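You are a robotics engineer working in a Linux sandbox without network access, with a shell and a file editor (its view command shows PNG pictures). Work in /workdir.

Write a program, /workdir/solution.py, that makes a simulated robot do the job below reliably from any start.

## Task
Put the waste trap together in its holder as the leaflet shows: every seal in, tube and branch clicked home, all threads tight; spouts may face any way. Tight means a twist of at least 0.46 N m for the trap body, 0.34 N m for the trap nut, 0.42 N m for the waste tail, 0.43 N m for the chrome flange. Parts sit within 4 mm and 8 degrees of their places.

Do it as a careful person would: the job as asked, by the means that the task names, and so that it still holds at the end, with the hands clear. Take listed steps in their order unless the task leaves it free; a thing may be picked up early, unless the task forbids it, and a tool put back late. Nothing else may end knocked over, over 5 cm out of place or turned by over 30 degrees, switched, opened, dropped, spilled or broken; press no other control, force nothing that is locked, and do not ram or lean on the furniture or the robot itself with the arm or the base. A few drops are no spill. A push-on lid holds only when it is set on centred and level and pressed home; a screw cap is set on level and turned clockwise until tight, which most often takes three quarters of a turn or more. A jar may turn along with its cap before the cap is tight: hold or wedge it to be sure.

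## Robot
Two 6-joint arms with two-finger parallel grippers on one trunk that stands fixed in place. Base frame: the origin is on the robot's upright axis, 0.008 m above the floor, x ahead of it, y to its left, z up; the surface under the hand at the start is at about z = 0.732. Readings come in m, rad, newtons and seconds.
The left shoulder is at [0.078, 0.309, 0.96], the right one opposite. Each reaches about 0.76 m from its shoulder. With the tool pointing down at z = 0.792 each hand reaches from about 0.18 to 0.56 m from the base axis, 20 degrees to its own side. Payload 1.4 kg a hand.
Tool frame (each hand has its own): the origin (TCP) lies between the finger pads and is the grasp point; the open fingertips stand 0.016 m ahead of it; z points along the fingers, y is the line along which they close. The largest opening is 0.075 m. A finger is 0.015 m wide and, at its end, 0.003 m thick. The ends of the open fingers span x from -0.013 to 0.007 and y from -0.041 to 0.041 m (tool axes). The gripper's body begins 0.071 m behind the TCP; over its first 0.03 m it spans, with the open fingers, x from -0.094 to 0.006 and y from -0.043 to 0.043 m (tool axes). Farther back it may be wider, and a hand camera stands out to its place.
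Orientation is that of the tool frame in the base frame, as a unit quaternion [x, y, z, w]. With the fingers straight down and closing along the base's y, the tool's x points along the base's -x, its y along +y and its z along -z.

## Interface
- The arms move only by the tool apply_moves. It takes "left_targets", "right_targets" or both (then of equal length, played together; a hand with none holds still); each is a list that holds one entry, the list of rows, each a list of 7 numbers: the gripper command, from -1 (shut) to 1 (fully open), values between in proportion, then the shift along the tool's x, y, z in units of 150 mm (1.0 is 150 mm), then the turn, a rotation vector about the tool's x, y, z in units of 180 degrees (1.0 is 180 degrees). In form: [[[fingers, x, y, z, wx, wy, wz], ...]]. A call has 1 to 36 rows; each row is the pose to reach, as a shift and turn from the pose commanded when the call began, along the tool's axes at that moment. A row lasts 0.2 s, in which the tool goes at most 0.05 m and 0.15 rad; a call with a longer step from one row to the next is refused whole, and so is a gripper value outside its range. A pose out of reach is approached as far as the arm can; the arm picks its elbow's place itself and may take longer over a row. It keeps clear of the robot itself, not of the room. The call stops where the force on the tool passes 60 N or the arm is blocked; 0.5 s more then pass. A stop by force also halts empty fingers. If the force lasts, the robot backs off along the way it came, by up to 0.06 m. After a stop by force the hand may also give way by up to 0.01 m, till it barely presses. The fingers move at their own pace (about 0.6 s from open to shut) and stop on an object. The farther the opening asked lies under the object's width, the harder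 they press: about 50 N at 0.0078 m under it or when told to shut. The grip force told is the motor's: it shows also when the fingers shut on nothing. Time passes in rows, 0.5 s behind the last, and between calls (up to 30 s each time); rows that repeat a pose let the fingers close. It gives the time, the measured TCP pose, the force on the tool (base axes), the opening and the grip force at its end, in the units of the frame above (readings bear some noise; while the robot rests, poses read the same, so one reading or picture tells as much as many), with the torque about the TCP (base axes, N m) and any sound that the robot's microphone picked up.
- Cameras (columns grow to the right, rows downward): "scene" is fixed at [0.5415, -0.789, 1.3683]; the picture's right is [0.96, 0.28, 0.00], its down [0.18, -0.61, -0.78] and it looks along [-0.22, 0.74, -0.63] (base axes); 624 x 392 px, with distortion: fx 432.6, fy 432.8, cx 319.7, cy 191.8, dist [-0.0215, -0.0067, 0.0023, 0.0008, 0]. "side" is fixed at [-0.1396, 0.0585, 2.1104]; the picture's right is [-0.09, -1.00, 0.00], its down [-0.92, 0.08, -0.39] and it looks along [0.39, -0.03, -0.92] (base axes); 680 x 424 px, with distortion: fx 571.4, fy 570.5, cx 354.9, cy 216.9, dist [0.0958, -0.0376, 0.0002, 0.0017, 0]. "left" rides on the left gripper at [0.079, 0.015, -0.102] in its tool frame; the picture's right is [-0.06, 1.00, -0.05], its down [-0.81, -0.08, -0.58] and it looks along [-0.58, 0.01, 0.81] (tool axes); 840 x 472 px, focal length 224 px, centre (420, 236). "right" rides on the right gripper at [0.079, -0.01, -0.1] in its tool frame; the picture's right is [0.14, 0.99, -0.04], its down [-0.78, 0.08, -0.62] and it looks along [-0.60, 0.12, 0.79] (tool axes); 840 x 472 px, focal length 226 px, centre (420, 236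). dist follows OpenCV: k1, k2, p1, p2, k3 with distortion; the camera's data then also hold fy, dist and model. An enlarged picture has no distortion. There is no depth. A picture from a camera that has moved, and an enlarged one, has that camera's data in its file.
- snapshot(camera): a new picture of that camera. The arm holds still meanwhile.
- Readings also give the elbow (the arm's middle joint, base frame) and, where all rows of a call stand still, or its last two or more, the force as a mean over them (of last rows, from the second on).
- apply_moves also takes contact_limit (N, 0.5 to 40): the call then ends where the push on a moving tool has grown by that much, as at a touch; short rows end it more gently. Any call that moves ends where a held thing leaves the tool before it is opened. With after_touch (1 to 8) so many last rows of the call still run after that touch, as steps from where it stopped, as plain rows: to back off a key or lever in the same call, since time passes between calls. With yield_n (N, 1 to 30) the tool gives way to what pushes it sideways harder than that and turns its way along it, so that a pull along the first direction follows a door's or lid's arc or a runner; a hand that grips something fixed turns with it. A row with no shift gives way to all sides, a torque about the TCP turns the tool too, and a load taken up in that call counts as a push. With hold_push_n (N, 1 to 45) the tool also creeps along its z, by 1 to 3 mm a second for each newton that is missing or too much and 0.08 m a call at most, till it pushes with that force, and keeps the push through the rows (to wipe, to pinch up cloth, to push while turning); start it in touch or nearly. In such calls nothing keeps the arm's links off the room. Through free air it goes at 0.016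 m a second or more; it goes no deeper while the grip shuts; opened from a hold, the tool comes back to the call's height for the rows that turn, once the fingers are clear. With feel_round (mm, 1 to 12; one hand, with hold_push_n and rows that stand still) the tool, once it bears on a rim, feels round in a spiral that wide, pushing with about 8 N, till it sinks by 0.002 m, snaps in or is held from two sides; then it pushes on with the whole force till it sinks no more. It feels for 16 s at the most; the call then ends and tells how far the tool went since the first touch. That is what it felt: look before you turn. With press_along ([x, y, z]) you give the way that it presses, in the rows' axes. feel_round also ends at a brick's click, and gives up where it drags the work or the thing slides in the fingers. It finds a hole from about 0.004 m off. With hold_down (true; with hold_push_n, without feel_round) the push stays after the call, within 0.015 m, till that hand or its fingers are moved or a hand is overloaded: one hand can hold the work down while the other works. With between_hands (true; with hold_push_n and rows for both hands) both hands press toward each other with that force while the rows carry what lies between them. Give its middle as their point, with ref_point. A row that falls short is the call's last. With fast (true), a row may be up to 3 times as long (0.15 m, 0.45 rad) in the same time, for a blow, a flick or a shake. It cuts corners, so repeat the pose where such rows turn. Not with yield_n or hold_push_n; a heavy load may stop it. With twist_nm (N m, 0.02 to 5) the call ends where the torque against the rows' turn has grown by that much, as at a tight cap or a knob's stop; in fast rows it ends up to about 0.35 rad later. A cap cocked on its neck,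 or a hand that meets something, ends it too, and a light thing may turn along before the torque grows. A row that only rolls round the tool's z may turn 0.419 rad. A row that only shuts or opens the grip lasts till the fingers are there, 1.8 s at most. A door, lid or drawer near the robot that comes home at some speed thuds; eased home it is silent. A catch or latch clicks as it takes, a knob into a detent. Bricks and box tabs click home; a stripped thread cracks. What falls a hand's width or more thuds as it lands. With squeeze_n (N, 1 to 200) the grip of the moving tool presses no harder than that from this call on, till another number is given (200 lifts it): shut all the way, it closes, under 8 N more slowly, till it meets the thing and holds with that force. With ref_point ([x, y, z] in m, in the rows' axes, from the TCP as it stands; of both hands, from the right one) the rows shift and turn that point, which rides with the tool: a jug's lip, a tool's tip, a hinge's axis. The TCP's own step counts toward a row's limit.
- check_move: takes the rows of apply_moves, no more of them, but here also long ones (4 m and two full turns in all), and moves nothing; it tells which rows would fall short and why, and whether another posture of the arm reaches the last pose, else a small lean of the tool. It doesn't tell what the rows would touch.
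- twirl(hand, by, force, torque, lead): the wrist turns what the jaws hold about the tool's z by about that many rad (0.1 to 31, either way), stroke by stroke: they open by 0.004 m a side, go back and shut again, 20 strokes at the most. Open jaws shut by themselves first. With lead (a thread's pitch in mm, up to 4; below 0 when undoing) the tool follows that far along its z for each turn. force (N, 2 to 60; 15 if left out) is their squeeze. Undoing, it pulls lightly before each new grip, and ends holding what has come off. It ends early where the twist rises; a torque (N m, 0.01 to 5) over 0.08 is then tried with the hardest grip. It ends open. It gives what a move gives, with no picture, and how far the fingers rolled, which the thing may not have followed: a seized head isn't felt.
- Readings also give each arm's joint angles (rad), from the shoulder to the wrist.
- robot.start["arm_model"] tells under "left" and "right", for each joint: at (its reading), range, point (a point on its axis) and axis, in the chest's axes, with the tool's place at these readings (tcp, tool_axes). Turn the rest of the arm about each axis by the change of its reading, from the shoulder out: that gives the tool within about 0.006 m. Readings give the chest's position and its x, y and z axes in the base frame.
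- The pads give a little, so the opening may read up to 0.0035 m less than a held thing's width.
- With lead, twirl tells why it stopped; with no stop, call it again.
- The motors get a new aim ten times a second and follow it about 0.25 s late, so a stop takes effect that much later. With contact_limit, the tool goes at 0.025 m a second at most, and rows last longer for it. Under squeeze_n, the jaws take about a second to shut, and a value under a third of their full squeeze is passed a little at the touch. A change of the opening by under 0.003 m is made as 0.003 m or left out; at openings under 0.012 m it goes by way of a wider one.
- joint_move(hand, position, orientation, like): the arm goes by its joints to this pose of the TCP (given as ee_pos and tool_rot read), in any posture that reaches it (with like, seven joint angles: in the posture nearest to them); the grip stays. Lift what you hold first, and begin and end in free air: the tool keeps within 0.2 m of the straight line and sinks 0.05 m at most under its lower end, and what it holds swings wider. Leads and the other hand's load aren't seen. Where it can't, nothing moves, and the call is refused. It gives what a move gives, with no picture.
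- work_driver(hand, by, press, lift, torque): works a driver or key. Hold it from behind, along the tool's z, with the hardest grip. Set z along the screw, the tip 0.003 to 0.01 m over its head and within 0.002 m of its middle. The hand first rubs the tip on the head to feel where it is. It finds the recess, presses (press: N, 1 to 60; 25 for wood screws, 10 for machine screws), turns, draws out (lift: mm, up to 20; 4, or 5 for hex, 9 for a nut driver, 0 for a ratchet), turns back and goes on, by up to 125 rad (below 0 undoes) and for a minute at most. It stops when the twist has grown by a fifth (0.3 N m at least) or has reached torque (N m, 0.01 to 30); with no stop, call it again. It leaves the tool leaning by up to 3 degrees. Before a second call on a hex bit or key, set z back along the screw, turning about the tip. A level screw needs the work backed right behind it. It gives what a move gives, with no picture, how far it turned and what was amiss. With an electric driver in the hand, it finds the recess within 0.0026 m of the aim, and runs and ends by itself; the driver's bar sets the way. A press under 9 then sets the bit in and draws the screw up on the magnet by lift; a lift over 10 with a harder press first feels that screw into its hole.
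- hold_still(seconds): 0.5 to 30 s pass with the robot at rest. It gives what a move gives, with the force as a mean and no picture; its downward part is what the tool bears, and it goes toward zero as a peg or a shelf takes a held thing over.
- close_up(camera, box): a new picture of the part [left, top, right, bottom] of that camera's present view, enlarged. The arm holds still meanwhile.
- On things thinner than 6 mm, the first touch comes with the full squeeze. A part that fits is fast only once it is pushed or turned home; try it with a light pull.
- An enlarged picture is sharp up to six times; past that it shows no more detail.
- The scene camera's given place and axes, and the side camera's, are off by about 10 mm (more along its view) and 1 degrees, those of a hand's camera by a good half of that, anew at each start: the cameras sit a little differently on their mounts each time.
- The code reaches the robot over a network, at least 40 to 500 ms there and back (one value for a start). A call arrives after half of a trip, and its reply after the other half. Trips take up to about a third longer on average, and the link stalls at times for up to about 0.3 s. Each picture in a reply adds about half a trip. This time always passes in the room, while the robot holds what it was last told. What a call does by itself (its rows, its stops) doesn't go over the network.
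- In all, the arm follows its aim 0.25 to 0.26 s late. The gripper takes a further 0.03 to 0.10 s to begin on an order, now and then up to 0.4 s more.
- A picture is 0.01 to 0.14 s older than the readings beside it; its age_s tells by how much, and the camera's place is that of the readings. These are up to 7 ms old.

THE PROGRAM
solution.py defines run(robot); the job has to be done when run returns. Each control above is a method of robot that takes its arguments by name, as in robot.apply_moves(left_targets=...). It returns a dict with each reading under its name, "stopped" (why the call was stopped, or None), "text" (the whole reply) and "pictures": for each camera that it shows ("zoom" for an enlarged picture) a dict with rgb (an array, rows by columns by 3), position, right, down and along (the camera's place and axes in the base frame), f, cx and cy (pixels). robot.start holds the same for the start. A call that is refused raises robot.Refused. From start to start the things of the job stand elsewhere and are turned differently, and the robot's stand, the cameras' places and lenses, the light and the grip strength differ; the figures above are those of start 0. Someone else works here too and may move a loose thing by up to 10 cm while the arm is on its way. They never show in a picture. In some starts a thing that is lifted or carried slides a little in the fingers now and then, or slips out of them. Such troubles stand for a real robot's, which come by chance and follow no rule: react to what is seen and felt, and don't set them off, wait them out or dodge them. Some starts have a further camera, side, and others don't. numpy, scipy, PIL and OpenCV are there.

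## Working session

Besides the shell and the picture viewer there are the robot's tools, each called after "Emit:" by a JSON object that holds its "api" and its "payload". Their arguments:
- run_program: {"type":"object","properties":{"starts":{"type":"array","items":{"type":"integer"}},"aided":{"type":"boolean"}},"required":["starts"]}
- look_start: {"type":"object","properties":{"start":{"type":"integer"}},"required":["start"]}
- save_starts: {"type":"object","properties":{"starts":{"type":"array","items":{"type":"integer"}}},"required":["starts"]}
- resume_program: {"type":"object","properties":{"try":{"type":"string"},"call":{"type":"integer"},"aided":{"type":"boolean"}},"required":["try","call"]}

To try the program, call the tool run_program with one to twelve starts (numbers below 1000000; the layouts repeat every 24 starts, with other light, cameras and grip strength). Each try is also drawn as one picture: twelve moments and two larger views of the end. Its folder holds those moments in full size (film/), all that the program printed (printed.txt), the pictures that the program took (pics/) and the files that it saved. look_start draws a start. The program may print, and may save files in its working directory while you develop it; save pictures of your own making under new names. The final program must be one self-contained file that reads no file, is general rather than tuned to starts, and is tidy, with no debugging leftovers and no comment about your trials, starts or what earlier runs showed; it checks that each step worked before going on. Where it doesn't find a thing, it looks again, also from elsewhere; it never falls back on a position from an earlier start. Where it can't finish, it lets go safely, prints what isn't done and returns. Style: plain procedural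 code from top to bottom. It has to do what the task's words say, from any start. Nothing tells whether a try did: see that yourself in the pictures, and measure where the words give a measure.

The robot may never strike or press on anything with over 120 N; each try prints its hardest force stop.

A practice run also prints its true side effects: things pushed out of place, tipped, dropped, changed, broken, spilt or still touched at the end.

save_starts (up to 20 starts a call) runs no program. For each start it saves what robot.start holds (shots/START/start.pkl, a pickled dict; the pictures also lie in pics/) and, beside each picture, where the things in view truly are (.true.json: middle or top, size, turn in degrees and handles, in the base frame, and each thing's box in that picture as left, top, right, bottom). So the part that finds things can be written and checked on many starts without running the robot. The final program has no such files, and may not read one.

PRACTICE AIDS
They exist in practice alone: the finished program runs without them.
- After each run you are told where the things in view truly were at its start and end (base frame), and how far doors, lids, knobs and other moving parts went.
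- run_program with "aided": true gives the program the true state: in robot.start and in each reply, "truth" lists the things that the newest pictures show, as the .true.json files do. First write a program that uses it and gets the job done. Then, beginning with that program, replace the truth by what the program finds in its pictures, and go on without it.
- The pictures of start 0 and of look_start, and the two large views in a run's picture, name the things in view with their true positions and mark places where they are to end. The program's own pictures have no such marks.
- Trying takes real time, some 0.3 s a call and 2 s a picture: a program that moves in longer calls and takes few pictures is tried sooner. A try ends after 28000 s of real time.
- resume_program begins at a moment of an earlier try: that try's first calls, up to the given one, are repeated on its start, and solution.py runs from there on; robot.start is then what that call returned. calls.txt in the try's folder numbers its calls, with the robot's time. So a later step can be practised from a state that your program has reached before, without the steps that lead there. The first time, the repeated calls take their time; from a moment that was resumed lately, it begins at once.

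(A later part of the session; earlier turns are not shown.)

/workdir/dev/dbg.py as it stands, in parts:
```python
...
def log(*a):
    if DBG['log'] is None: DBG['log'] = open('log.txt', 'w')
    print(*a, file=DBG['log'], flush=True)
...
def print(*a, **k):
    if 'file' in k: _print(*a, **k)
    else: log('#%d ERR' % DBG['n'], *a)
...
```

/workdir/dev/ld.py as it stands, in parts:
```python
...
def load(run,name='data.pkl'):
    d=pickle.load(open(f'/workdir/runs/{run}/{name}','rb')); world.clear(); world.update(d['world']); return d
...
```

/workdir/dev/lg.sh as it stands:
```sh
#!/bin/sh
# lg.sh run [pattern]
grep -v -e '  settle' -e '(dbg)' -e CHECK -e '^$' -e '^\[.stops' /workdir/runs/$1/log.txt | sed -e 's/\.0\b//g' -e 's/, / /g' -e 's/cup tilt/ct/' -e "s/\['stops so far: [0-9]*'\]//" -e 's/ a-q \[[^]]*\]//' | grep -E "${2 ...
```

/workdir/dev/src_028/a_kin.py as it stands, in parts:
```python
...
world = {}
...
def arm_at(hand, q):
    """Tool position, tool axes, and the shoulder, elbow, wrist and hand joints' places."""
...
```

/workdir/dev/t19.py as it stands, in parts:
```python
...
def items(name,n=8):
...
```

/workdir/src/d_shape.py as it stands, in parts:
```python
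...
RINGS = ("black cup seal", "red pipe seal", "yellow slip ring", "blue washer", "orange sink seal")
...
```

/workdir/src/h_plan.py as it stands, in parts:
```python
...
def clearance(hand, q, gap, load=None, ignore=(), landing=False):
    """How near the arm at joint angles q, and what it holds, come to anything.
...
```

```bash
cd /workdir && cat dev/raw.py dev/ov.py; sed -n '548,566p' runs/041_start44/calls.txt | cut -c1-220; ls runs/041_start44/m | awk -F_ '$1>=535 && $1<=600' | tr '\n' ' '; ls runs/041_start44/pics | tail -50 | tr '\n' ' '; ls runs/041_start44/film
```

```text
# raw pictures: raw.py cols scale run:n[,n..] ...
exec(open('/workdir/dev/ld.py').read())
ims=[];lab=[]
for a in sys.argv[3:]:
    run,ns=a.split(':')
    for n in ns.split(','):
        f=sorted(glob.glob(f'/workdir/runs/{run}/m/{int(n):03d}_*.pkl'))[0]
        ims.append(unpack(pickle.load(open(f,'rb'))['view'])['rgb']); lab.append(run+':'+n)
mont('/workdir/dev/a.png',ims,int(sys.argv[1]),float(sys.argv[2]),lab)
# overlays: ov.py cols scale run:n[,n..] ...
exec(open('/workdir/dev/ld.py').read())
ims=[];lab=[]
for a in sys.argv[3:]:
    run,ns=a.split(':'); world.update(pickle.load(open(sorted(glob.glob(f'/workdir/runs/{run}/ck*.pkl'))[0],'rb'))[1])
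    for n in ns.split(','):
        im=None; l=run[4:]+':'+n
        for f in sorted(glob.glob(f'/workdir/runs/{run}/m/{int(n):03d}_*.pkl'),key=lambda f:int(f.split('_')[-1][:-4]))[:2]:
            d=pickle.load(open(f,'rb')); v=unpack(d['view']); im=draw(v,d['after'],d['others'],im,col=(255,0,0) if im is None else (0,0,255)); l+=' %.2f'%d['share']
        ims.append(im); lab.append(l)
mont('/workdir/dev/a.png',ims,int(sys.argv[1]),float(sys.argv[2]),lab)
548 1127.0 s apply_moves
549 1128.3 s apply_moves
550 1129.9 s apply_moves
551 1130.3 s close_up
552 1134.3 s apply_moves
553 1134.7 s close_up
554 1137.0 s apply_moves
555 1138.3 s apply_moves
556 1138.7 s close_up
557 1140.6 s apply_moves
558 1141.9 s apply_moves
559 1143.1 s apply_moves
560 1144.4 s apply_moves
561 1144.8 s close_up
562 1149.5 s apply_moves
563 1149.8 s close_up
564 1151.9 s apply_moves
565 1153.4 s apply_moves
566 1154.9 s apply_moves
535_128.pkl 539_129.pkl 539_130.pkl 539_131.pkl 539_132.pkl 539_133.pkl 539_134.pkl 541_135.pkl 551_136.pkl 553_137.pkl 553_138.pkl 556_139.pkl 556_140.pkl 561_141.pkl 561_142.pkl 563_143.pkl 570_144.pkl 570_145.pkl 570_146.pkl 570_147.pkl 570_148.pkl 570_149.pkl 570_150.pkl 570_151.pkl 570_152.pkl 570_153.pkl 580_154.pkl 590_155.pkl 592_156.pkl 592_157.pkl 594_158.pkl 629_right.json 629_right.png 632_zoom.json 632_zoom.png 642_zoom.json 642_zoom.png 644_zoom.json 644_zoom.png 646_zoom.json 646_zoom.png 655_zoom.json 655_zoom.png 666_zoom.json 666_zoom.png 668_zoom.json 668_zoom.png 670_zoom.json 670_zoom.png 679_zoom.json 679_zoom.png 689_zoom.json 689_zoom.png 691_zoom.json 691_zoom.png 693_zoom.json 693_zoom.png 702_zoom.json 702_zoom.png 713_zoom.json 713_zoom.png 715_zoom.json 715_zoom.png 717_zoom.json 717_zoom.png 726_zoom.json 726_zoom.png 736_zoom.json 736_zoom.png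 738_zoom.json 738_zoom.png 740_zoom.json 740_zoom.png 749_zoom.json 749_zoom.png 760_zoom.json 760_zoom.png 762_zoom.json 762_zoom.png 764_zoom.json 764_zoom.png 00_0s.png
01_39s.png
02_79s.png
03_153s.png
04_255s.png
05_353s.png
06_447s.png
07_617s.png
08_860s.png
09_1068s.png
10_1250s.png
11_1415s.png
```

```bash
cd /workdir && python3 dev/raw.py 3 0.5 041_start44:539,541,551,553,556,561,563,570,592
```

```text
(no output)
```

View /workdir/dev/a.png

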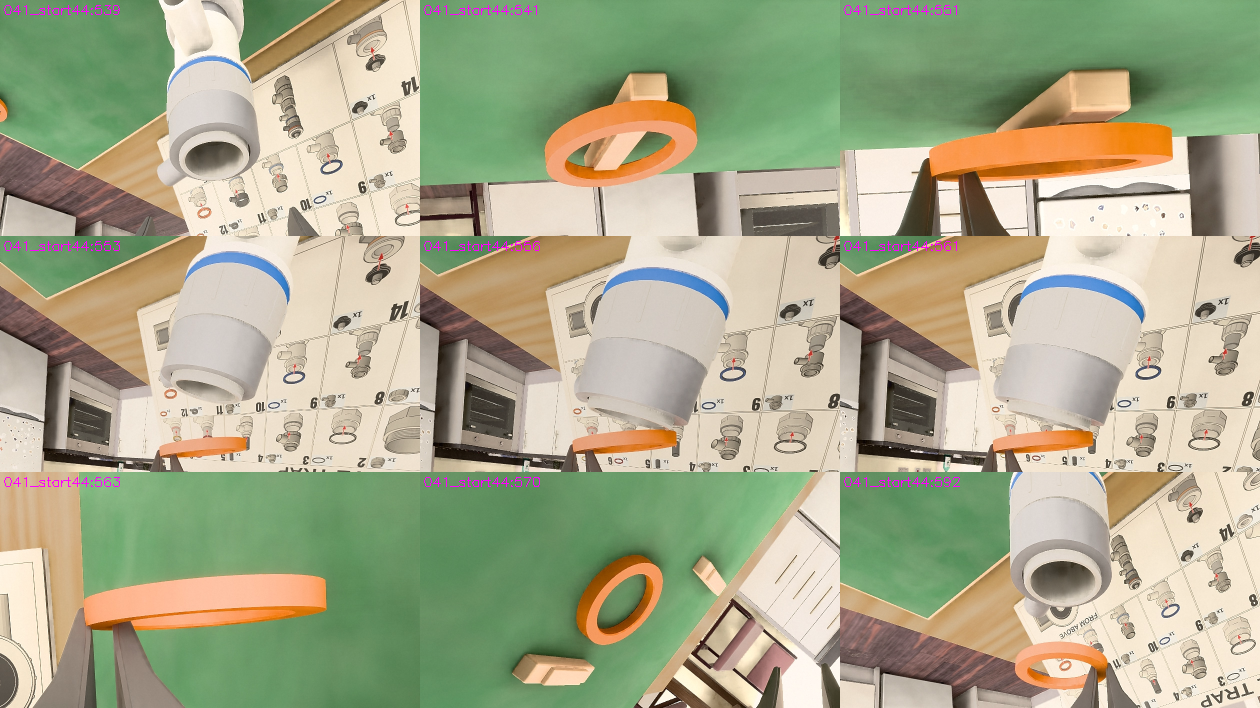

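```bash
cd /workdir && cat > dev/u1.py <<'E'
exec(open('/workdir/dev/ld.py').read())
run=sys.argv[1]
for n in sys.argv[2].split(','):
    f=sorted(glob.glob(f'/workdir/runs/{run}/m/{int(n):03d}_*.pkl'))[0]
    d=pickle.load(open(f,'rb')); T=d['truth']; v=d['view']
    print(n, v['hand'], 'tcp',arm_at(v['hand'],v['q'])[0], 'cam', v['place'])
    for k in sys.argv[3].split(','):
        for name,t in T.items():
            if k in name: print('    ',name,t.get('centre'),'yaw',t.get('yaw'),'tilt',t.get('tilt'))
print(list(T))
E
python3 dev/u1.py 041_start44 539,541,551,553,556,561,563,570,592 'trap cup,collar,holder,board,flange,stopper'
```

```text
539 left tcp [0.522 0.143 1.006] cam [0.402 0.19  1.055]
     trap cup [0.527, 0.156, 0.78] yaw -81.0 tilt 0
     overflow collar [0.531, 0.147, 0.958] yaw -68.0 tilt 0
     green work board [0.485, 0.147, 0.756] yaw -78.0 tilt 0
     chrome flange [0.471, 0.271, 0.768] yaw 33.0 tilt 0
     basin stopper [0.27, 0.48, 0.767] yaw -142.0 tilt 0
541 left tcp [ 0.512 -0.184  0.808] cam [ 0.463 -0.055  0.812]
     trap cup [0.527, 0.156, 0.78] yaw -81.0 tilt 0
     overflow collar [0.531, 0.147, 0.958] yaw -68.0 tilt 0
     green work board [0.485, 0.147, 0.756] yaw -78.0 tilt 0
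     chrome flange [0.471, 0.271, 0.768] yaw 33.0 tilt 0
     basin stopper [0.27, 0.48, 0.767] yaw -142.0 tilt 0
551 left tcp [ 0.509 -0.179  0.767] cam [ 0.461 -0.05   0.774]
     trap cup [0.525, 0.158, 0.78] yaw -81.0 tilt 0
     overflow collar [0.528, 0.149, 0.958] yaw -68.0 tilt 0
     green work board [0.483, 0.15, 0.756] yaw -79.0 tilt 0
     chrome flange [0.469, 0.273, 0.768] yaw 32.0 tilt 0
     basin stopper [0.269, 0.483, 0.767] yaw -142.0 tilt 0
553 left tcp [0.512 0.128 1.005] cam [0.383 0.177 1.009]
     trap cup [0.492, 0.204, 0.786] yaw -83.0 tilt 13
     overflow collar [0.51, 0.157, 0.957] yaw -51.0 tilt 13
     green work board [0.449, 0.202, 0.756] yaw -83.0 tilt 0
     chrome flange [0.442, 0.334, 0.768] yaw 29.0 tilt 0
     basin stopper [0.257, 0.549, 0.767] yaw -146.0 tilt 0
556 left tcp [0.51  0.127 0.986] cam [0.382 0.176 0.99 ]
     trap cup [0.492, 0.204, 0.786] yaw -83.0 tilt 12
     overflow collar [0.51, 0.159, 0.957] yaw -51.0 tilt 13
     green work board [0.449, 0.202, 0.756] yaw -83.0 tilt 0
     chrome flange [0.442, 0.334, 0.768] yaw 29.0 tilt 0
     basin stopper [0.257, 0.549, 0.767] yaw -146.0 tilt 0
561 left tcp [0.516 0.125 0.985] cam [0.387 0.174 0.987]
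     trap cup [0.492, 0.204, 0.786] yaw -83.0 tilt 13
     overflow collar [0.515, 0.159, 0.957] yaw -51.0 tilt 13
     green work board [0.449, 0.202, 0.756] yaw -83.0 tilt 0
     chrome flange [0.442, 0.334, 0.768] yaw 29.0 tilt 0
     basin stopper [0.257, 0.549, 0.767] yaw -146.0 tilt 0
563 left tcp [ 0.432 -0.     0.824] cam [ 0.31  -0.021  0.883]
     trap cup [0.492, 0.204, 0.786] yaw -83.0 tilt 12
     overflow collar [0.51, 0.159, 0.957] yaw -51.0 tilt 12
     green work board [0.449, 0.202, 0.756] yaw -83.0 tilt 0
     chrome flange [0.442, 0.334, 0.768] yaw 29.0 tilt 0
     basin stopper [0.257, 0.549, 0.767] yaw -146.0 tilt 0
570 left tcp [ 0.449 -0.004  0.855] cam [0.437 0.133 0.846]
     trap cup [0.492, 0.204, 0.786] yaw -83.0 tilt 12
     overflow collar [0.51, 0.16, 0.958] yaw -51.0 tilt 12
     green work board [0.449, 0.202, 0.756] yaw -83.0 tilt 0
     chrome flange [0.442, 0.334, 0.768] yaw 29.0 tilt 0
     basin stopper [0.257, 0.549, 0.767] yaw -146.0 tilt 0
592 left tcp [0.528 0.158 1.01 ] cam [0.405 0.197 1.058]
     trap cup [0.492, 0.204, 0.785] yaw -83.0 tilt 10
     overflow collar [0.508, 0.166, 0.959] yaw -51.0 tilt 10
     green work board [0.449, 0.202, 0.756] yaw -83.0 tilt 0
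     chrome flange [0.442, 0.334, 0.768] yaw 29.0 tilt 0
     basin stopper [0.257, 0.549, 0.767] yaw -146.0 tilt 0
['black cup seal', 'red pipe seal', 'yellow slip ring', 'blue washer', 'overflow collar', 'orange sink seal', 'basin stopper', 'trap body', 'dip tube', 'trap nut', 'hose branch', 'waste tail', 'chrome flange', 'green work board', 'trap cup', 'numbered head', 'tamper guard', 'scrap tray', 'leaflet', 'blue-labelled breaker']
```

```bash
cd /workdir && grep -n -A22 '#539 PICK' runs/041_start44/log.txt | cut -c1-170; sed -n '540,553p' runs/041_start44/calls.txt | tr '\n' ';'; cat > dev/u2.py <<'E'
exec(open('/workdir/dev/ld.py').read())
run='041_start44'
world.update(pickle.load(open(f'/workdir/runs/{run}/ck539.pkl','rb'))[1])
print(world['board']['centre'], world['left']['fit'])
for b in world['bars']: print(b['name'], b['foot'])
for n in (541,551,553):
    d=pickle.load(open(sorted(glob.glob(f'/workdir/runs/{run}/m/{n}_*.pkl'))[0],'rb')); v=d['view']
    print(n,'q',v['q'],'motors',v['motors'],'before',d['before'][0]['foot'],'after',d['after'][0]['foot'], d['truth']['orange sink seal'])
    print('   clear',clearance('left',v['q'],0.005,None,['orange sink seal']), 'cam',v['place'], arm_at('left',v['q'])[1][:,2])
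E
python3 dev/u2.py
```

```text
251:#539 PICK orange sink seal left lean 52 1 t 1112
252-  settle 6 [0.7, -2.3, 7.6] [0.4, 0.2, -0.3]
253-#551 picked gap 5.0 off [0.5, -0.7, 1.5] [-0.8, -0.7, 1.1]
254-#552 TEXT heard: thud
255-#553 joint [1.9, 3.0, 25.8] 10 F [3.0, -1.0, 1.0] ax [1.3, 0.3] T [24.0, -8.0, 24.0] t10 ct13
256-  settle 1 [0.2, -0.8, 3.1] [-0.3, -0.1, 0.1]
257-#556 joint [0.2, 2.2, 7.4] 9 F [0.0, 1.0, 1.0] ax [1.3, 0.3] T [23.0, -9.0, 5.0] t9 ct13
258-  settle 4 [-0.6, -0.4, 7.3] [5.3, -0.4, 6.4]
259-#561 ERR Mishap: the trap does not stand where it did.
260-#568 PICK orange sink seal left lean -30 -1 t 1158
261-#570 ERR Mishap: the orange sink seal is not where it was.
262-  guesses [([430.0, -51.0, 736.0], [0.0, 0.0, 1.0], 1.16), ([433.0, -53.0, 742.0], [0.0, 0.0, 1.0], 1.14), ([435.0, -53.0, 750.0], [0.0, 0.0, 1.0], 0.53), ([289.0, -1
263-#577 PICK orange sink seal left lean 35 -1 t 1190
264-  settle 6 [5.3, 0.3, 6.3] [0.7, -0.2, 1.6]
265-#590 picked gap 5.2 off [0.6, 0.3, 1.9] [0.5, -0.7, -0.3]
266-#592 ERR Mishap: the trap does not stand where it did.
267-#601 PICK orange sink seal left lean 35 1 t 1235
268-  settle 6 [2.0, 0.2, 4.2] [0.4, 0.1, 1.3]
269-#613 picked gap 5.8 off [-1.2, -0.7, 1.7] [-1.0, -0.9, 0.7]
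270-#615 ERR Mishap: the trap does not stand where it did.
271-#624 PICK orange sink seal left lean 35 1 t 1270
272-  settle 6 [3.0, -0.6, 6.2] [1.4, -0.3, 1.4]
273-#636 picked gap 5.0 off [-0.6, -0.9, 2.3] [0.1, -0.7, -0.0]
540 1117.0 s apply_moves;541 1117.3 s close_up;542 1119.3 s apply_moves;543 1120.5 s apply_moves;544 1121.8 s apply_moves;545 1123.2 s apply_moves;546 1124.5 s apply_moves;547 1125.7 s apply_moves;548 1127.0 s apply_moves;549 1128.3 s apply_moves;550 1129.9 s apply_moves;551 1130.3 s close_up;552 1134.3 s apply_moves;553 1134.7 s close_up;[0.476 0.135 0.744] [ -1.102   0.434   0.339  -0.855  -1.981   2.864   3.906  -3.751 -10.702   0.118   0.238   1.388   0.872   0.831   1.685]
blue washer [0.358 0.341 0.754]
orange sink seal [ 0.536 -0.18   0.75 ]
yellow slip ring [ 0.43  -0.109  0.754]
red pipe seal [0.445 0.354 0.75 ]
black cup seal [0.368 0.242 0.752]
541 q [-0.754  1.194  0.878  0.204 -0.336  0.274] motors [-0.734  1.171  0.865  0.216 -0.301  0.224] before [ 0.536 -0.18   0.75 ] after [ 0.537 -0.18   0.749] {'name': 'orange sink seal', 'centre': [0.556, -0.165, 0.765], 'size': [0.054, 0.054, 0.006], 'yaw': -79.0, 'tilt': 0, 'foot_top_z': [0.762, 0.768]}
   clear 0.04519642676562973 cam [ 0.463 -0.055  0.812] [ 0.299 -0.732 -0.612]
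551 q [-0.743  1.267  0.883  0.154 -0.369  0.269] motors [-0.724  1.244  0.871  0.166 -0.335  0.219] before [ 0.532 -0.175  0.75 ] after [ 0.532 -0.177  0.751] {'name': 'orange sink seal', 'centre': [0.551, -0.162, 0.766], 'size': [0.054, 0.054, 0.006], 'yaw': -83.0, 'tilt': 2, 'foot_top_z': [0.762, 0.77]}
   clear 0.00834811385983253 cam [ 0.461 -0.05   0.774] [ 0.266 -0.734 -0.625]
553 q [-0.307  0.191  1.761  0.271 -0.135 -0.13 ] motors [-0.287  0.174  1.748  0.283 -0.1   -0.18 ] before [0.525 0.144 0.986] after [0.526 0.144 0.985] {'name': 'orange sink seal', 'centre': [0.527, 0.159, 1.0], 'size': [0.054, 0.054, 0.006], 'yaw': -33.0, 'tilt': 10, 'foot_top_z': [0.992, 1.008]}
   clear 0.03046523061692713 cam [0.383 0.177 1.009] [ 0.711 -0.366 -0.601]
```

```bash
cd /workdir && python3 dev/raw.py 2 0.9 041_start44:541,551,570,580
```

```text
(no output)
```

View /workdir/dev/a.png

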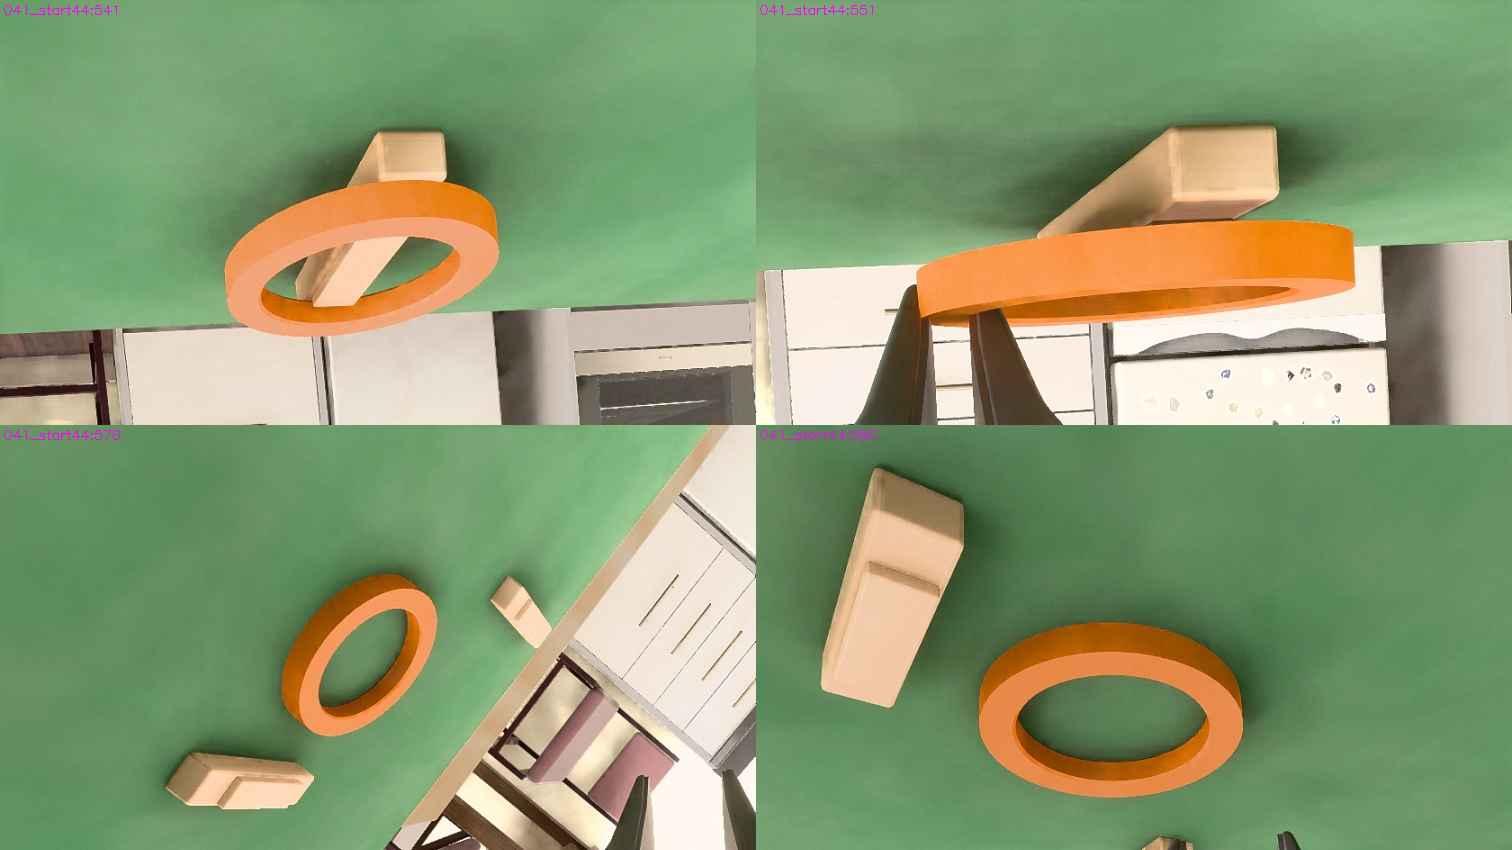

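```bash
cd /workdir; cat > dev/u3.py <<'E'
exec(open('/workdir/dev/ld.py').read())
import re
rows=[]
for lg in sorted(glob.glob('/workdir/runs/0[34]*_start*/log.txt')):
    run=lg.split('/')[-2]; 
    if int(run[:3])<33: continue
    last=None
    for l in open(lg):
        m=re.match(r'#(\d+) PICK (.*) (left|right) lean (-?\d+)',l)
        if m: last=m
        m=re.match(r'#(\d+) picked',l)
        if m and last:
            fs=sorted(glob.glob(f'/workdir/runs/{run}/m/{int(m[1]):03d}_*.pkl'))
            if not fs: continue
            d=pickle.load(open(fs[0],'rb')); T=d['truth']; n=last[2]
            if n in T and 'green work board' in T:
                rows.append((round((T[n]['foot_top_z'][0]-T['trap cup']['foot_top_z'][0])*1e3),n,int(last[4]),run,m[1],T[n]['tilt']))
r=[x for x in rows if x[1] in RINGS]; print(len(r),np.percentile([x[0] for x in r],[0,5,25,50,75,100]))
for x in sorted(r)[:14]: print(x)
r=[x for x in rows if x[1] not in RINGS]; print(len(r),np.percentile([x[0] for x in r],[0,5,25,50,75,100]))
for x in sorted(r)[:6]: print(x)
E
python3 dev/u3.py
```

```text
163 [ 8.  33.1 40.  44.  47.  53. ]
(8, 'orange sink seal', 52, '041_start44', '551', 2)
(30, 'yellow slip ring', 25, '033_start14', '238', 0)
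(31, 'blue washer', 40, '041_start37', '444', 1)
(31, 'orange sink seal', 35, '041_start44', '590', 1)
(32, 'blue washer', 30, '040_start20', '33', 2)
(33, 'orange sink seal', 45, '036_start11', '541', 1)
(33, 'orange sink seal', 45, '041_start27', '612', 0)
(33, 'yellow slip ring', 25, '033_start12', '272', 1)
(33, 'yellow slip ring', 35, '036_start10', '369', 0)
(34, 'black cup seal', 35, '035_start13', '9', 4)
(34, 'blue washer', 30, '040_start20', '55', 2)
(34, 'blue washer', 40, '041_start25', '394', 0)
(34, 'orange sink seal', 35, '041_start44', '705', 0)
(34, 'yellow slip ring', 40, '036_start19', '336', 0)
297 [24. 34. 39. 43. 48. 84.]
(24, 'chrome flange', 40, '033_start12', '517', 2)
(25, 'chrome flange', 45, '041_start10', '535', 2)
(25, 'chrome flange', 50, '041_start23', '661', 2)
(27, 'basin stopper', 54, '041_start33', '826', 22)
(27, 'overflow collar', 45, '041_start44', '508', 9)
(29, 'chrome flange', 52, '036_start11', '561', 2)
```

```bash
cd /workdir && sh dev/lg.sh 041_start32 . 150 | awk '/RESULT hose branch/{p=1} p' | grep -v 'proof' | head -90
```

```text
RESULT hose branch T [-0 0 -15] t0 ct0 seat 16 t 670 00:47:10
#335 PICK blue washer right lean 20 0 t 670
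#342 picked gap 50 off [0.3 0.2 -0.3] [1 0.3 -0.4]
#344 joint [-3.3 -0.5 27.9] 10 F [-1 -1 0] ax [0.7 -0.1] T [-4 -1 28] t10 ct0
#349 joint [-4.3 -0.8 6.8] 10 F [-0 1 -0] ax [0.8 0] T [-5 -2 6] t10 ct0
#353 joint [-3.9 -1.1 8.3] 10 F [0 1 -0] ax [0.7 0] T [-4 -2 8] t10 ct0
#358 started? 0 [0.3 -8.9] askew 1 T [0 -0 -9] t1 ct0 T [-0 0 -15] t0 ct0
#360 on trap blue washer [0.2 -16.2] 0 0.62 oh -1000 T [0 -0 -16] t0 ct0
RESULT blue washer T [0 -0 -16] t0 ct0 seat 15.5 t 704 00:48:15
#360 PICK waste tail left lean 45 0 t 704
#369 picked gap 37 off [0 -0.4 0.3] [0.5 0.6 -0.5]
#371 joint [-4.1 7.7 26.7] 9 F [-2 0 -0] ax [0.5 0.2] T [-6 10 26] t10 ct0
#375 joint [-2.9 2.6 6.1] 10 F [1 -1 -1] ax [0.5 0.2] T [-5 5 5] t10 ct0
#382 started? 0 [2.5 -5.7] askew 1 T [1 -0 -6] t1 ct1 T [1 -1 -16] t1 ct1
  stroke -46..-91 turned 44 twist 0.08 [-2.6 1.9 -1.4] 37  T [0 -0 -6] t0 ct0 yaws [-100 149]
  stroke -1..-91 turned 134 twist 0.09 [-0.6 -0.6 -0.2] 37.2  T [0 -0 -7] t1 ct1 yaws [-100 149]
#389 TEXT heard: pop
#389 TEXT stopped in row 8 (left hand): the torque grew by the amount asked; the commanded pose is now the measured one
  stroke -1..-24 turned 158 twist -0.01 [-2.4 2.5 -1.3] 37 STOP T [2 -0 -8] t3 ct3 yaws [-100 144]
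  stroke -1..-91 turned 289 twist 0.01 [-0.5 0 0.1] 37  T [-1 -1 -8] t1 ct1 yaws [-100 20]
  stroke 0..-91 turned 380 twist 0.03 [0.4 -0.3 0.7] 36.9  T [0 -1 -6] t2 ct2 yaws [-100 -64]
  stroke -1..-91 turned 470 twist 0.07 [-2.6 1.7 -1.7] 37  T [-0 -1 -7] t1 ct1 yaws [-100 -155]
  stroke -1..-91 turned 560 twist 0.03 [1.2 -2.2 1.4] 37.2  T [-0 -1 -8] t1 ct1 yaws [-100 116]
  stroke -1..-91 turned 650 twist -0.01 [-0.7 0.1 1.3] 37  T [-0 -1 -8] t1 ct1 yaws [-100 31]
  stroke -1..-91 turned 740 twist -0.01 [-3.3 1 -1.9] 37  T [0 -1 -6] t1 ct1 yaws [-100 -51]
  stroke -1..-91 turned 831 twist 0.02 [0.5 -0.7 -0.3] 37  T [-0 -1 -7] t2 ct1 yaws [-100 -136]
  stroke -1..-91 turned 921 twist 0.02 [-2.7 1.4 0.1] 37  T [-0 -1 -7] t2 ct2 yaws [-100 143]
  stroke -1..-91 turned 1011 twist -0.01 [-0.5 0.1 -1.4] 37  T [-1 -1 -7] t1 ct1 yaws [-100 57]
  stroke -1..-91 turned 1102 twist 0.02 [-2.9 2.1 -2.5] 37  T [-1 -1 -7] t1 ct1 yaws [-100 -28]
  stroke -1..-91 turned 1192 twist 0.01 [-1.2 0.6 -0.2] 37  T [-1 -1 -8] t1 ct1 yaws [-100 -36]
  stroke -1..-91 turned 1283 twist 0.03 [-0.4 0.2 0.5] 37  T [-1 -1 -8] t1 ct1 yaws [-100 -44]
  stroke -1..-91 turned 1373 twist 0.06 [-1.5 0.2 -0.2] 37  T [-1 -1 -9] t1 ct1 yaws [-100 -50]
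#454 TEXT stopped in row 16 (left hand): the torque grew by the amount asked; the commanded pose is now the measured one
  stroke -1..-55 turned 1427 twist 0.01 [0.6 0.1 0.4] 37 STOP T [1 -0 -9] t1 ct1 yaws [-100 -55]
  stroke -1..-91 turned 1553 twist 0.07 [-2.4 1.1 -0.2] 37  T [-0 -0 -10] t1 ct1 yaws [-100 -75]
  stroke -1..-91 turned 1644 twist 0.01 [-2.5 1.8 -0.4] 37  T [1 -0 -10] t1 ct1 yaws [-100 -82]
  stroke -1..-91 turned 1734 twist 0.04 [-2.9 0.9 0.5] 37  T [0 -0 -11] t1 ct1 yaws [-100 -90]
  stroke -1..-91 turned 1824 twist 0.05 [-2.2 1.4 0.4] 37  T [1 -0 -11] t1 ct1 yaws [-100 -96]
  stroke -1..-91 turned 1915 twist 0.03 [-2.7 2.6 0] 36.9  T [-0 -1 -12] t1 ct1 yaws [-100 -137]
  stroke -1..-91 turned 2005 twist 0.01 [-1.3 -0.3 0.2] 37  T [-1 -2 -12] t1 ct1 yaws [-100 133]
  stroke -1..-91 turned 2095 twist 0.02 [-0.6 -0.1 -0.3] 37  T [0 -0 -12] t1 ct1 yaws [-100 43]
  stroke -1..-91 turned 2186 twist -0.01 [-0.2 -0.8 0.4] 37  T [-0 -0 -11] t1 ct1 yaws [-100 -47]
  stroke -1..-91 turned 2276 twist 0.03 [-3.3 1.1 1] 37  T [-0 -1 -12] t1 ct1 yaws [-100 -137]
#499 ERR Mishap: the waste tail does not get tight.
#500 PICK waste tail right lean 25 0 t 1088
#508 picked gap 37 off [-1.6 0 -0.7] [0 0 0]
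  stroke 27..-48 turned 75 twist 0.04 [-1.3 -1.2 -1.5] 37  T [0 0 -12] t0 ct0 yaws [-100 147]
  stroke 101..-47 turned 225 twist 0.03 [-0.6 -0.7 1] 36.9  T [-1 -0 -12] t2 ct2 yaws [-100 -2]
  stroke 102..-47 turned 375 twist -0.01 [-1.4 -0.3 -1.8] 36.9  T [-1 -2 -12] t2 ct2 yaws [-100 -151]
  stroke 101..-48 turned 525 twist 0.05 [-0.6 -0.8 -1.6] 37  T [-1 -1 -13] t2 ct2 yaws [-100 59]
  stroke 101..-47 turned 674 twist 0.03 [-1.8 -1.9 -1.7] 36.9  T [-0 -0 -12] t2 ct2 yaws [-100 -92]
  stroke 101..-47 turned 824 twist 0.05 [-2.3 -1 -0.4] 37  T [-1 -1 -12] t2 ct2 yaws [-100 120]
  stroke 101..-48 turned 973 twist 0.01 [-2.1 -1.1 0.2] 37.2  T [-1 -1 -12] t2 ct2 yaws [-100 -30]
  stroke 101..-47 turned 1123 twist 0.02 [-0.8 -0.1 0.7] 37.2  T [-0 -0 -12] t2 ct2 yaws [-100 -179]
  stroke 102..-47 turned 1273 twist 0.04 [-1.6 -0.8 0.1] 37.2  T [-1 -2 -12] t2 ct2 yaws [-100 32]
  stroke 101..-47 turned 1423 twist 0.04 [-3 -2.4 -0.1] 37.4  T [-0 -0 -12] t1 ct1 yaws [-100 -117]
  stroke 101..-47 turned 1572 twist 0.06 [-2.7 -1.3 0.3] 37.6  T [-1 -2 -12] t2 ct2 yaws [-100 94]
  stroke 101..-47 turned 1722 twist 0.03 [-1.3 -0.7 1.8] 37.6  T [-0 -1 -12] t2 ct2 yaws [-100 -55]
  stroke 101..-47 turned 1871 twist 0.05 [-2.7 -0.4 0] 37.6  T [-1 -0 -12] t2 ct2 yaws [-100 156]
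  stroke 101..-47 turned 2020 twist 0.03 [0.3 0 -0.1] 37.8  T [-1 -0 -12] t2 ct2 yaws [-100 8]
  stroke 101..-47 turned 2170 twist 0.00 [0.1 -0.3 -0.3] 37.8  T [-1 -0 -12] t2 ct2 yaws [-100 -142]
  stroke 102..-47 turned 2319 twist 0.02 [-1.2 -0.6 2.8] 37.8  T [-1 -1 -13] t2 ct2 yaws [-100 70]
#542 ERR Mishap: the waste tail does not get tight.
RESULT waste tail T [0 -0 -12] t0 ct0 seat 12 t 1313 01:14:32
#542 ERR Stopped: the waste tail could not be fitted. Not done: waste tail overflow collar orange sink seal chrome flange basin stopper.
FINAL {'black': 'T [0 0 -16] t0 ct0' 'body': 'T [0 -1 -12] t0 ct0' 'tube': 'T [-0 1 -28] t0 ct0' 'red': 'T [0 -1 -42] t0 ct0' 'yellow': 'T [0 -1 -38] 
```

```bash
cd /workdir && grep -h 'heard' runs/0[34]*_start*/log.txt | sed 's/#[0-9]* TEXT //' | sort | uniq -c; grep -H 'heard: .*\(pop\|crack\)' runs/0*_start*/log.txt; grep FINAL runs/041_start32/log.txt; sh dev/lg.sh 041_start32 . 150 | awk '/PICK hose branch/{p=1} /RESULT hose/{p=0} p'; sh dev/lg.sh 041_start32 . 150 | grep -A16 '#389 TEXT heard'; grep -B8 '#389 TEXT heard' runs/041_start32/log.txt | cut -c1-140
```

```text
      1 heard: pop
     57 heard: snap
      6 heard: thud
runs/041_start32/log.txt:#389 TEXT heard: pop
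FINAL {'black': 'T [0.0, 0.0, -16.0] t0 ct0', 'body': 'T [0.0, -1.0, -12.0] t0 ct0', 'tube': 'T [-0.0, 1.0, -28.0] t0 ct0', 'red': 'T [0.0, -1.0, -42.0] t0 ct0', 'yellow': 'T [0.0, -1.0, -38.0] t0 ct0', 'nut': 'T [0.0, 0.0, -54.0] t0 ct0', 'branch': 'T [-0.0, 0.0, -14.0] t0 ct0', 'blue': 'T [1.0, -0.0, -16.0] t0 ct0'}
#310 PICK hose branch right lean 20 0 t 634
#317 picked gap 40.1 off [-3.5 0 0.2] [0.6 0.7 -0.2]
#319 joint [-3.5 -1.6 26.6] 12 F [-0 0 -1] ax [0.7 -0.1] T [-9 -5 25] t12 ct0
#325 joint [-3.6 -1.9 7.1] 13 F [1 2 -1] ax [0.7 -0] T [-9 -6 6] t13 ct0
#331 started? 0 [0.4 -7] askew 0 T [1 0 -7] t0 ct0 T [0 0 -53] t0 ct0
    press aim -14 at -14.6 aside 0.9 push 0 [-1.4 0 -0.4] T [-0 0 -14] t1 ct0
#333 pressed 20 [0.9 -14.8] [-0.2 0 1.2] T [-0 -1 -14] t0 ct0
#334 TEXT heard: snap
#334 pressed 34 [0.2 -15.9] [-2.2 -1.3 -0.2] T [-0 -1 -15] t0 ct0
#389 TEXT heard: pop
#389 TEXT stopped in row 8 (left hand): the torque grew by the amount asked; the commanded pose is now the measured one
  stroke -1..-24 turned 158 twist -0.01 [-2.4 2.5 -1.3] 37 STOP T [2 -0 -8] t3 ct3 yaws [-100 144]
    proof -29.6 0.02 [0.6 -0.9 1.6] T [1 0 -7] t0 ct0 yaws [-100 141]
    proof -32.7 0.03 [2.1 -2.6 1.8] T [0 -0 -7] t1 ct1 yaws [-100 139]
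    proof -36 0.07 [1.9 -2.7 3.6] T [-0 0 -7] t0 ct0 yaws [-100 135]
    proof -39.3 0.08 [0.9 -1.7 3.4] T [0 -1 -7] t0 ct0 yaws [-100 134]
    proof -42.9 0.02 [1.8 -2 3.7] T [0 -0 -7] t0 ct0 yaws [-100 132]
    proof -46 0.06 [0.4 -0.9 2.8] T [1 -0 -7] t0 ct0 yaws [-100 129]
    proof -49.3 0.08 [-0.2 -1.2 2.8] T [0 0 -7] t0 ct0 yaws [-100 126]
    proof -53.1 0.02 [-0.5 -0.6 2.9] T [1 -0 -7] t0 ct0 yaws [-100 122]
    proof -56.6 0.07 [-1 -0.3 2.5] T [-1 0 -7] t0 ct0 yaws [-100 119]
    proof -60.2 0.07 [-1 -0.7 4] T [0 0 -7] t0 ct0 yaws [-100 115]
    proof -63.8 0.06 [-0.7 -0.8 3.9] T [-0 -0 -7] t1 ct1 yaws [-100 112]
    proof -67.2 0.06 [-1.1 -0.2 4] T [-1 -0 -7] t1 ct1 yaws [-100 110]
  stroke -1..-91 turned 289 twist 0.01 [-0.5 0 0.1] 37  T [-1 -1 -8] t1 ct1 yaws [-100 20]
  stroke 0..-91 turned 380 twist 0.03 [0.4 -0.3 0.7] 36.9  T [0 -1 -6] t2 ct2 yaws [-100 -64]
  settle 2 [-2.6, -0.4, -1.3] [-0.3, -0.4, -1.6]
#375 joint [-2.9, 2.6, 6.1] 10 F [1.0, -1.0, -1.0] ax [0.5, 0.2] T [-5.0, 5.0, 5.0] t10 ct0
  settle 4 [-0.4, -0.3, 6.6] [-0.5, 1.2, -2.2]
#382 started? 0 [2.5, -5.7] askew 1 T [1.0, -0.0, -6.0] t1 ct1 T [1.0, -1.0, -16.0] t1 ct1
  stroke -46..-91 turned 44 twist 0.08 [-2.6, 1.9, -1.4] 37.0  T [0.0, -0.0, -6.0] t0 ct0 yaws [-100.0, 149.0]
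  settle 1 [0.3, 0.1, 2.6] [0.8, -0.6, 0.2]
  stroke -1..-91 turned 134 twist 0.09 [-0.6, -0.6, -0.2] 37.2  T [0.0, -0.0, -7.0] t1 ct1 yaws [-100.0, 149.0]
  settle 1 [0.5, 0.2, 2.5] [1.0, -0.3, 2.2]
#389 TEXT heard: pop
```

```bash
cd /workdir && sh dev/lg.sh 041_start43 . 190 | awk '/RESULT orange/{p=1} p' | head -50; grep -A6 'PICK chrome' runs/041_start43/log.txt | head -12 | cut -c1-150
```

```text
RESULT orange sink seal T [0 0 -3] t2 ct0 seat 3.7 t 1336 01:07:00
#668 PICK chrome flange right lean 50 0 t 1336
#685 ERR Mishap: the grasp missed the chrome flange.
#685 PICK chrome flange left lean 50 0 t 1376
#690 ERR Mishap: the chrome flange is not where it was.
  guesses [([331 -296 750] [0 0 1] 0.14) ([316 -296 777] [0.9 -0.5 0] 0.14) ([331 -295 742] [0 0 1] 0.11) ([339 -313 740] [0 0 1] 0.1)]
  guesses [([330 -299 750] [0 0 1] 0.22) ([329 -302 740] [0 0 1] 0.17) ([320 -313 777] [0.5 0.9 0] 0.14) ([329 -302 780] [0 0 -1] 0.13)]
#703 PICK chrome flange left lean 50 0 t 1431
#706 ERR Mishap: the chrome flange is not where it was.
  guesses [([316 -296 775] [0.9 -0.5 0] 0.14) ([332 -295 748] [0 0 1] 0.14) ([332 -295 742] [0 0 1] 0.12) ([347 -161 781] [-1 0.2 0] 0.09)]
  guesses [([330 -298 750] [0 0 1] 0.22) ([329 -302 740] [0 0 1] 0.17) ([321 -313 777] [0.4 0.9 0] 0.14) ([329 -302 780] [0 0 -1] 0.13)]
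#719 PICK chrome flange left lean 50 0 t 1489
#722 ERR Mishap: the chrome flange is not where it was.
  guesses [([332 -296 750] [0 0 1] 0.14) ([332 -295 740] [0 0 1] 0.13) ([307 -304 781] [1 0 0] 0.12) ([347 -160 775] [-1 0.2 0] 0.12)]
  guesses [([330 -299 750] [0 0 1] 0.21) ([329 -302 740] [0 0 1] 0.17) ([320 -313 777] [0.5 0.9 0] 0.14) ([329 -302 778] [0 0 -1] 0.12)]
#735 PICK chrome flange left lean 50 0 t 1545
#738 ERR Mishap: the chrome flange is not where it was.
  guesses [([316 -299 777] [0.9 -0.3 0] 0.13) ([332 -295 740] [0 0 1] 0.13) ([333 -292 752] [0 0 1] 0.11) ([339 -311 738] [0 0 1] 0.1)]
  guesses [([330 -299 752] [0 0 1] 0.21) ([329 -302 738] [0 0 1] 0.16) ([321 -313 777] [0.4 0.9 0] 0.14) ([329 -302 780] [0 0 -1] 0.13)]
#751 PICK chrome flange left lean 50 0 t 1602
#754 ERR Mishap: the chrome flange is not where it was.
  guesses [([316 -296 777] [0.9 -0.4 0] 0.15) ([332 -296 750] [0 0 1] 0.14) ([332 -295 740] [0 0 1] 0.12) ([343 -182 777] [-1 0.2 0] 0.11)]
  guesses [([330 -299 752] [0 0 1] 0.22) ([329 -302 738] [0 0 1] 0.16) ([326 -317 779] [0.2 1 0] 0.14) ([329 -302 780] [0 0 -1] 0.13)]
#767 PICK chrome flange left lean 50 0 t 1658
#770 ERR Mishap: the chrome flange is not where it was.
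  guesses [([316 -296 777] [0.9 -0.4 0] 0.16) ([332 -295 748] [0 0 1] 0.13) ([332 -295 740] [0 0 1] 0.13) ([281 -344 777] [-1 0.2 0] 0.1)]
  guesses [([330 -299 750] [0 0 1] 0.22) ([329 -302 738] [0 0 1] 0.16) ([329 -302 780] [0 0 -1] 0.13) ([321 -313 777] [0.4 0.9 0] 0.12)]
#783 PICK chrome flange left lean 50 0 t 1714
#786 ERR Mishap: the chrome flange is not where it was.
RESULT chrome flange T [-237 -279 -212] t57 ct0 seat 17.5 t 1729 01:12:38
#786 ERR Stopped: the chrome flange could not be fitted. Not done: chrome flange basin stopper.
FINAL {'black': 'T [0 0 -16] t0 ct0' 'body': 'T [1 -1 -13] t0 ct0' 'tube': 'T [-1 1 -27] t0 ct0' 'red': 'T [0 0 -42] t0 ct0' 'yellow': 'T [0 0 -38] t0 ct0' 'nut': 'T [0 0 -54] t0 ct0' 'branc
#668 PICK chrome flange right lean 50 0 t 1336
  settle 7 [-10.7, -4.6, 27.3] [-17.8, 1.3, 5.0]
#685 ERR Mishap: the grasp missed the chrome flange.
#685 PICK chrome flange left lean 50 0 t 1376
#690 ERR Mishap: the chrome flange is not where it was.
  guesses [([331.0, -296.0, 750.0], [0.0, 0.0, 1.0], 0.14), ([316.0, -296.0, 777.0], [0.9, -0.5, 0.0], 0.14), ([331.0, -295.0, 742.0], [0.0, 0.0, 1.0]
  guesses [([330.0, -299.0, 750.0], [0.0, 0.0, 1.0], 0.22), ([329.0, -302.0, 740.0], [0.0, 0.0, 1.0], 0.17), ([320.0, -313.0, 777.0], [0.5, 0.9, 0.0],
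#703 PICK chrome flange left lean 50 0 t 1431
#706 ERR Mishap: the chrome flange is not where it was.
  guesses [([316.0, -296.0, 775.0], [0.9, -0.5, 0.0], 0.14), ([332.0, -295.0, 748.0], [0.0, 0.0, 1.0], 0.14), ([332.0, -295.0, 742.0], [0.0, 0.0, 1.0]
  guesses [([330.0, -298.0, 750.0], [0.0, 0.0, 1.0], 0.22), ([329.0, -302.0, 740.0], [0.0, 0.0, 1.0], 0.17), ([321.0, -313.0, 777.0], [0.4, 0.9, 0.0],
#719 PICK chrome flange left lean 50 0 t 1489
```

```bash
cd /workdir && ls runs/041_start43/m | awk -F_ '$1>=668 && $1<=710' | cut -d_ -f1 | uniq -c | tr '\n' ' '; sed -n '669,690p' runs/041_start43/calls.txt | tr '\n' ';'; grep -H -B3 'heard: thud' runs/0[34]*_start*/log.txt | grep -E 'PICK|thud' | cut -c1-120
```

```text
      2 668       1 671       1 673       1 675       9 690       9 706 669 1342.6 s apply_moves;670 1345.6 s apply_moves;671 1346.0 s close_up;672 1352.2 s apply_moves;673 1352.7 s close_up;674 1359.1 s apply_moves;675 1359.6 s close_up;676 1362.7 s apply_moves;677 1364.0 s apply_moves;678 1365.2 s apply_moves;679 1366.4 s apply_moves;680 1367.8 s apply_moves;681 1369.3 s apply_moves;682 1370.6 s apply_moves;683 1372.0 s apply_moves;684 1373.4 s apply_moves;685 1376.5 s apply_moves;686 1377.8 s apply_moves;687 1379.0 s joint_move;688 1382.1 s apply_moves;689 1389.7 s apply_moves;690 1390.2 s close_up;runs/033_start0/log.txt-#202 PICK dip tube left lean -40 0 t 376
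runs/033_start0/log.txt:#214 TEXT heard: thud
runs/033_start3/log.txt-#273 PICK dip tube right lean 54 0 t 441
runs/033_start3/log.txt:#290 TEXT heard: thud
runs/041_start25/log.txt-#366 PICK blue washer right lean 40 0 t 689
runs/041_start25/log.txt:#374 TEXT heard: thud
runs/041_start37/log.txt-#406 PICK blue washer right lean 40 0 t 798
runs/041_start37/log.txt:#414 TEXT heard: thud
runs/041_start37/log.txt-#527 PICK overflow collar right lean 45 0 t 1030
runs/041_start37/log.txt:#540 TEXT heard: thud
runs/041_start44/log.txt-#539 PICK orange sink seal left lean 52 1 t 1112
runs/041_start44/log.txt:#552 TEXT heard: thud
```

```bash
cd /workdir && python3 dev/ov.py 3 0.6 041_start43:671,673,675,690,706; python3 dev/u1.py 041_start43 671,673,675,690,706 'flange' | head -12
```

```text
671 right tcp [ 0.329 -0.296  0.823] cam [ 0.25  -0.198  0.818]
     chrome flange [0.308, -0.303, 0.766] yaw 22.0 tilt 0
673 right tcp [ 0.329 -0.309  0.823] cam [ 0.252 -0.409  0.819]
     chrome flange [0.308, -0.303, 0.766] yaw 22.0 tilt 0
675 right tcp [ 0.33  -0.297  0.825] cam [ 0.25  -0.199  0.821]
     chrome flange [0.308, -0.303, 0.766] yaw 22.0 tilt 0
690 left tcp [ 0.328 -0.3    0.829] cam [ 0.279 -0.174  0.821]
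     chrome flange [0.306, -0.303, 0.772] yaw 10.0 tilt 57
706 left tcp [ 0.326 -0.295  0.828] cam [ 0.276 -0.169  0.82 ]
     chrome flange [0.306, -0.303, 0.772] yaw 10.0 tilt 57
['black cup seal', 'red pipe seal', 'yellow slip ring', 'blue washer', 'overflow collar', 'orange sink seal', 'basin stopper', 'trap body', 'dip tube', 'trap nut', 'hose branch', 'waste tail', 'chrome flange', 'green work board', 'numbered head', 'tamper guard', 'trap cup', 'leaflet', 'scrap tray']
```

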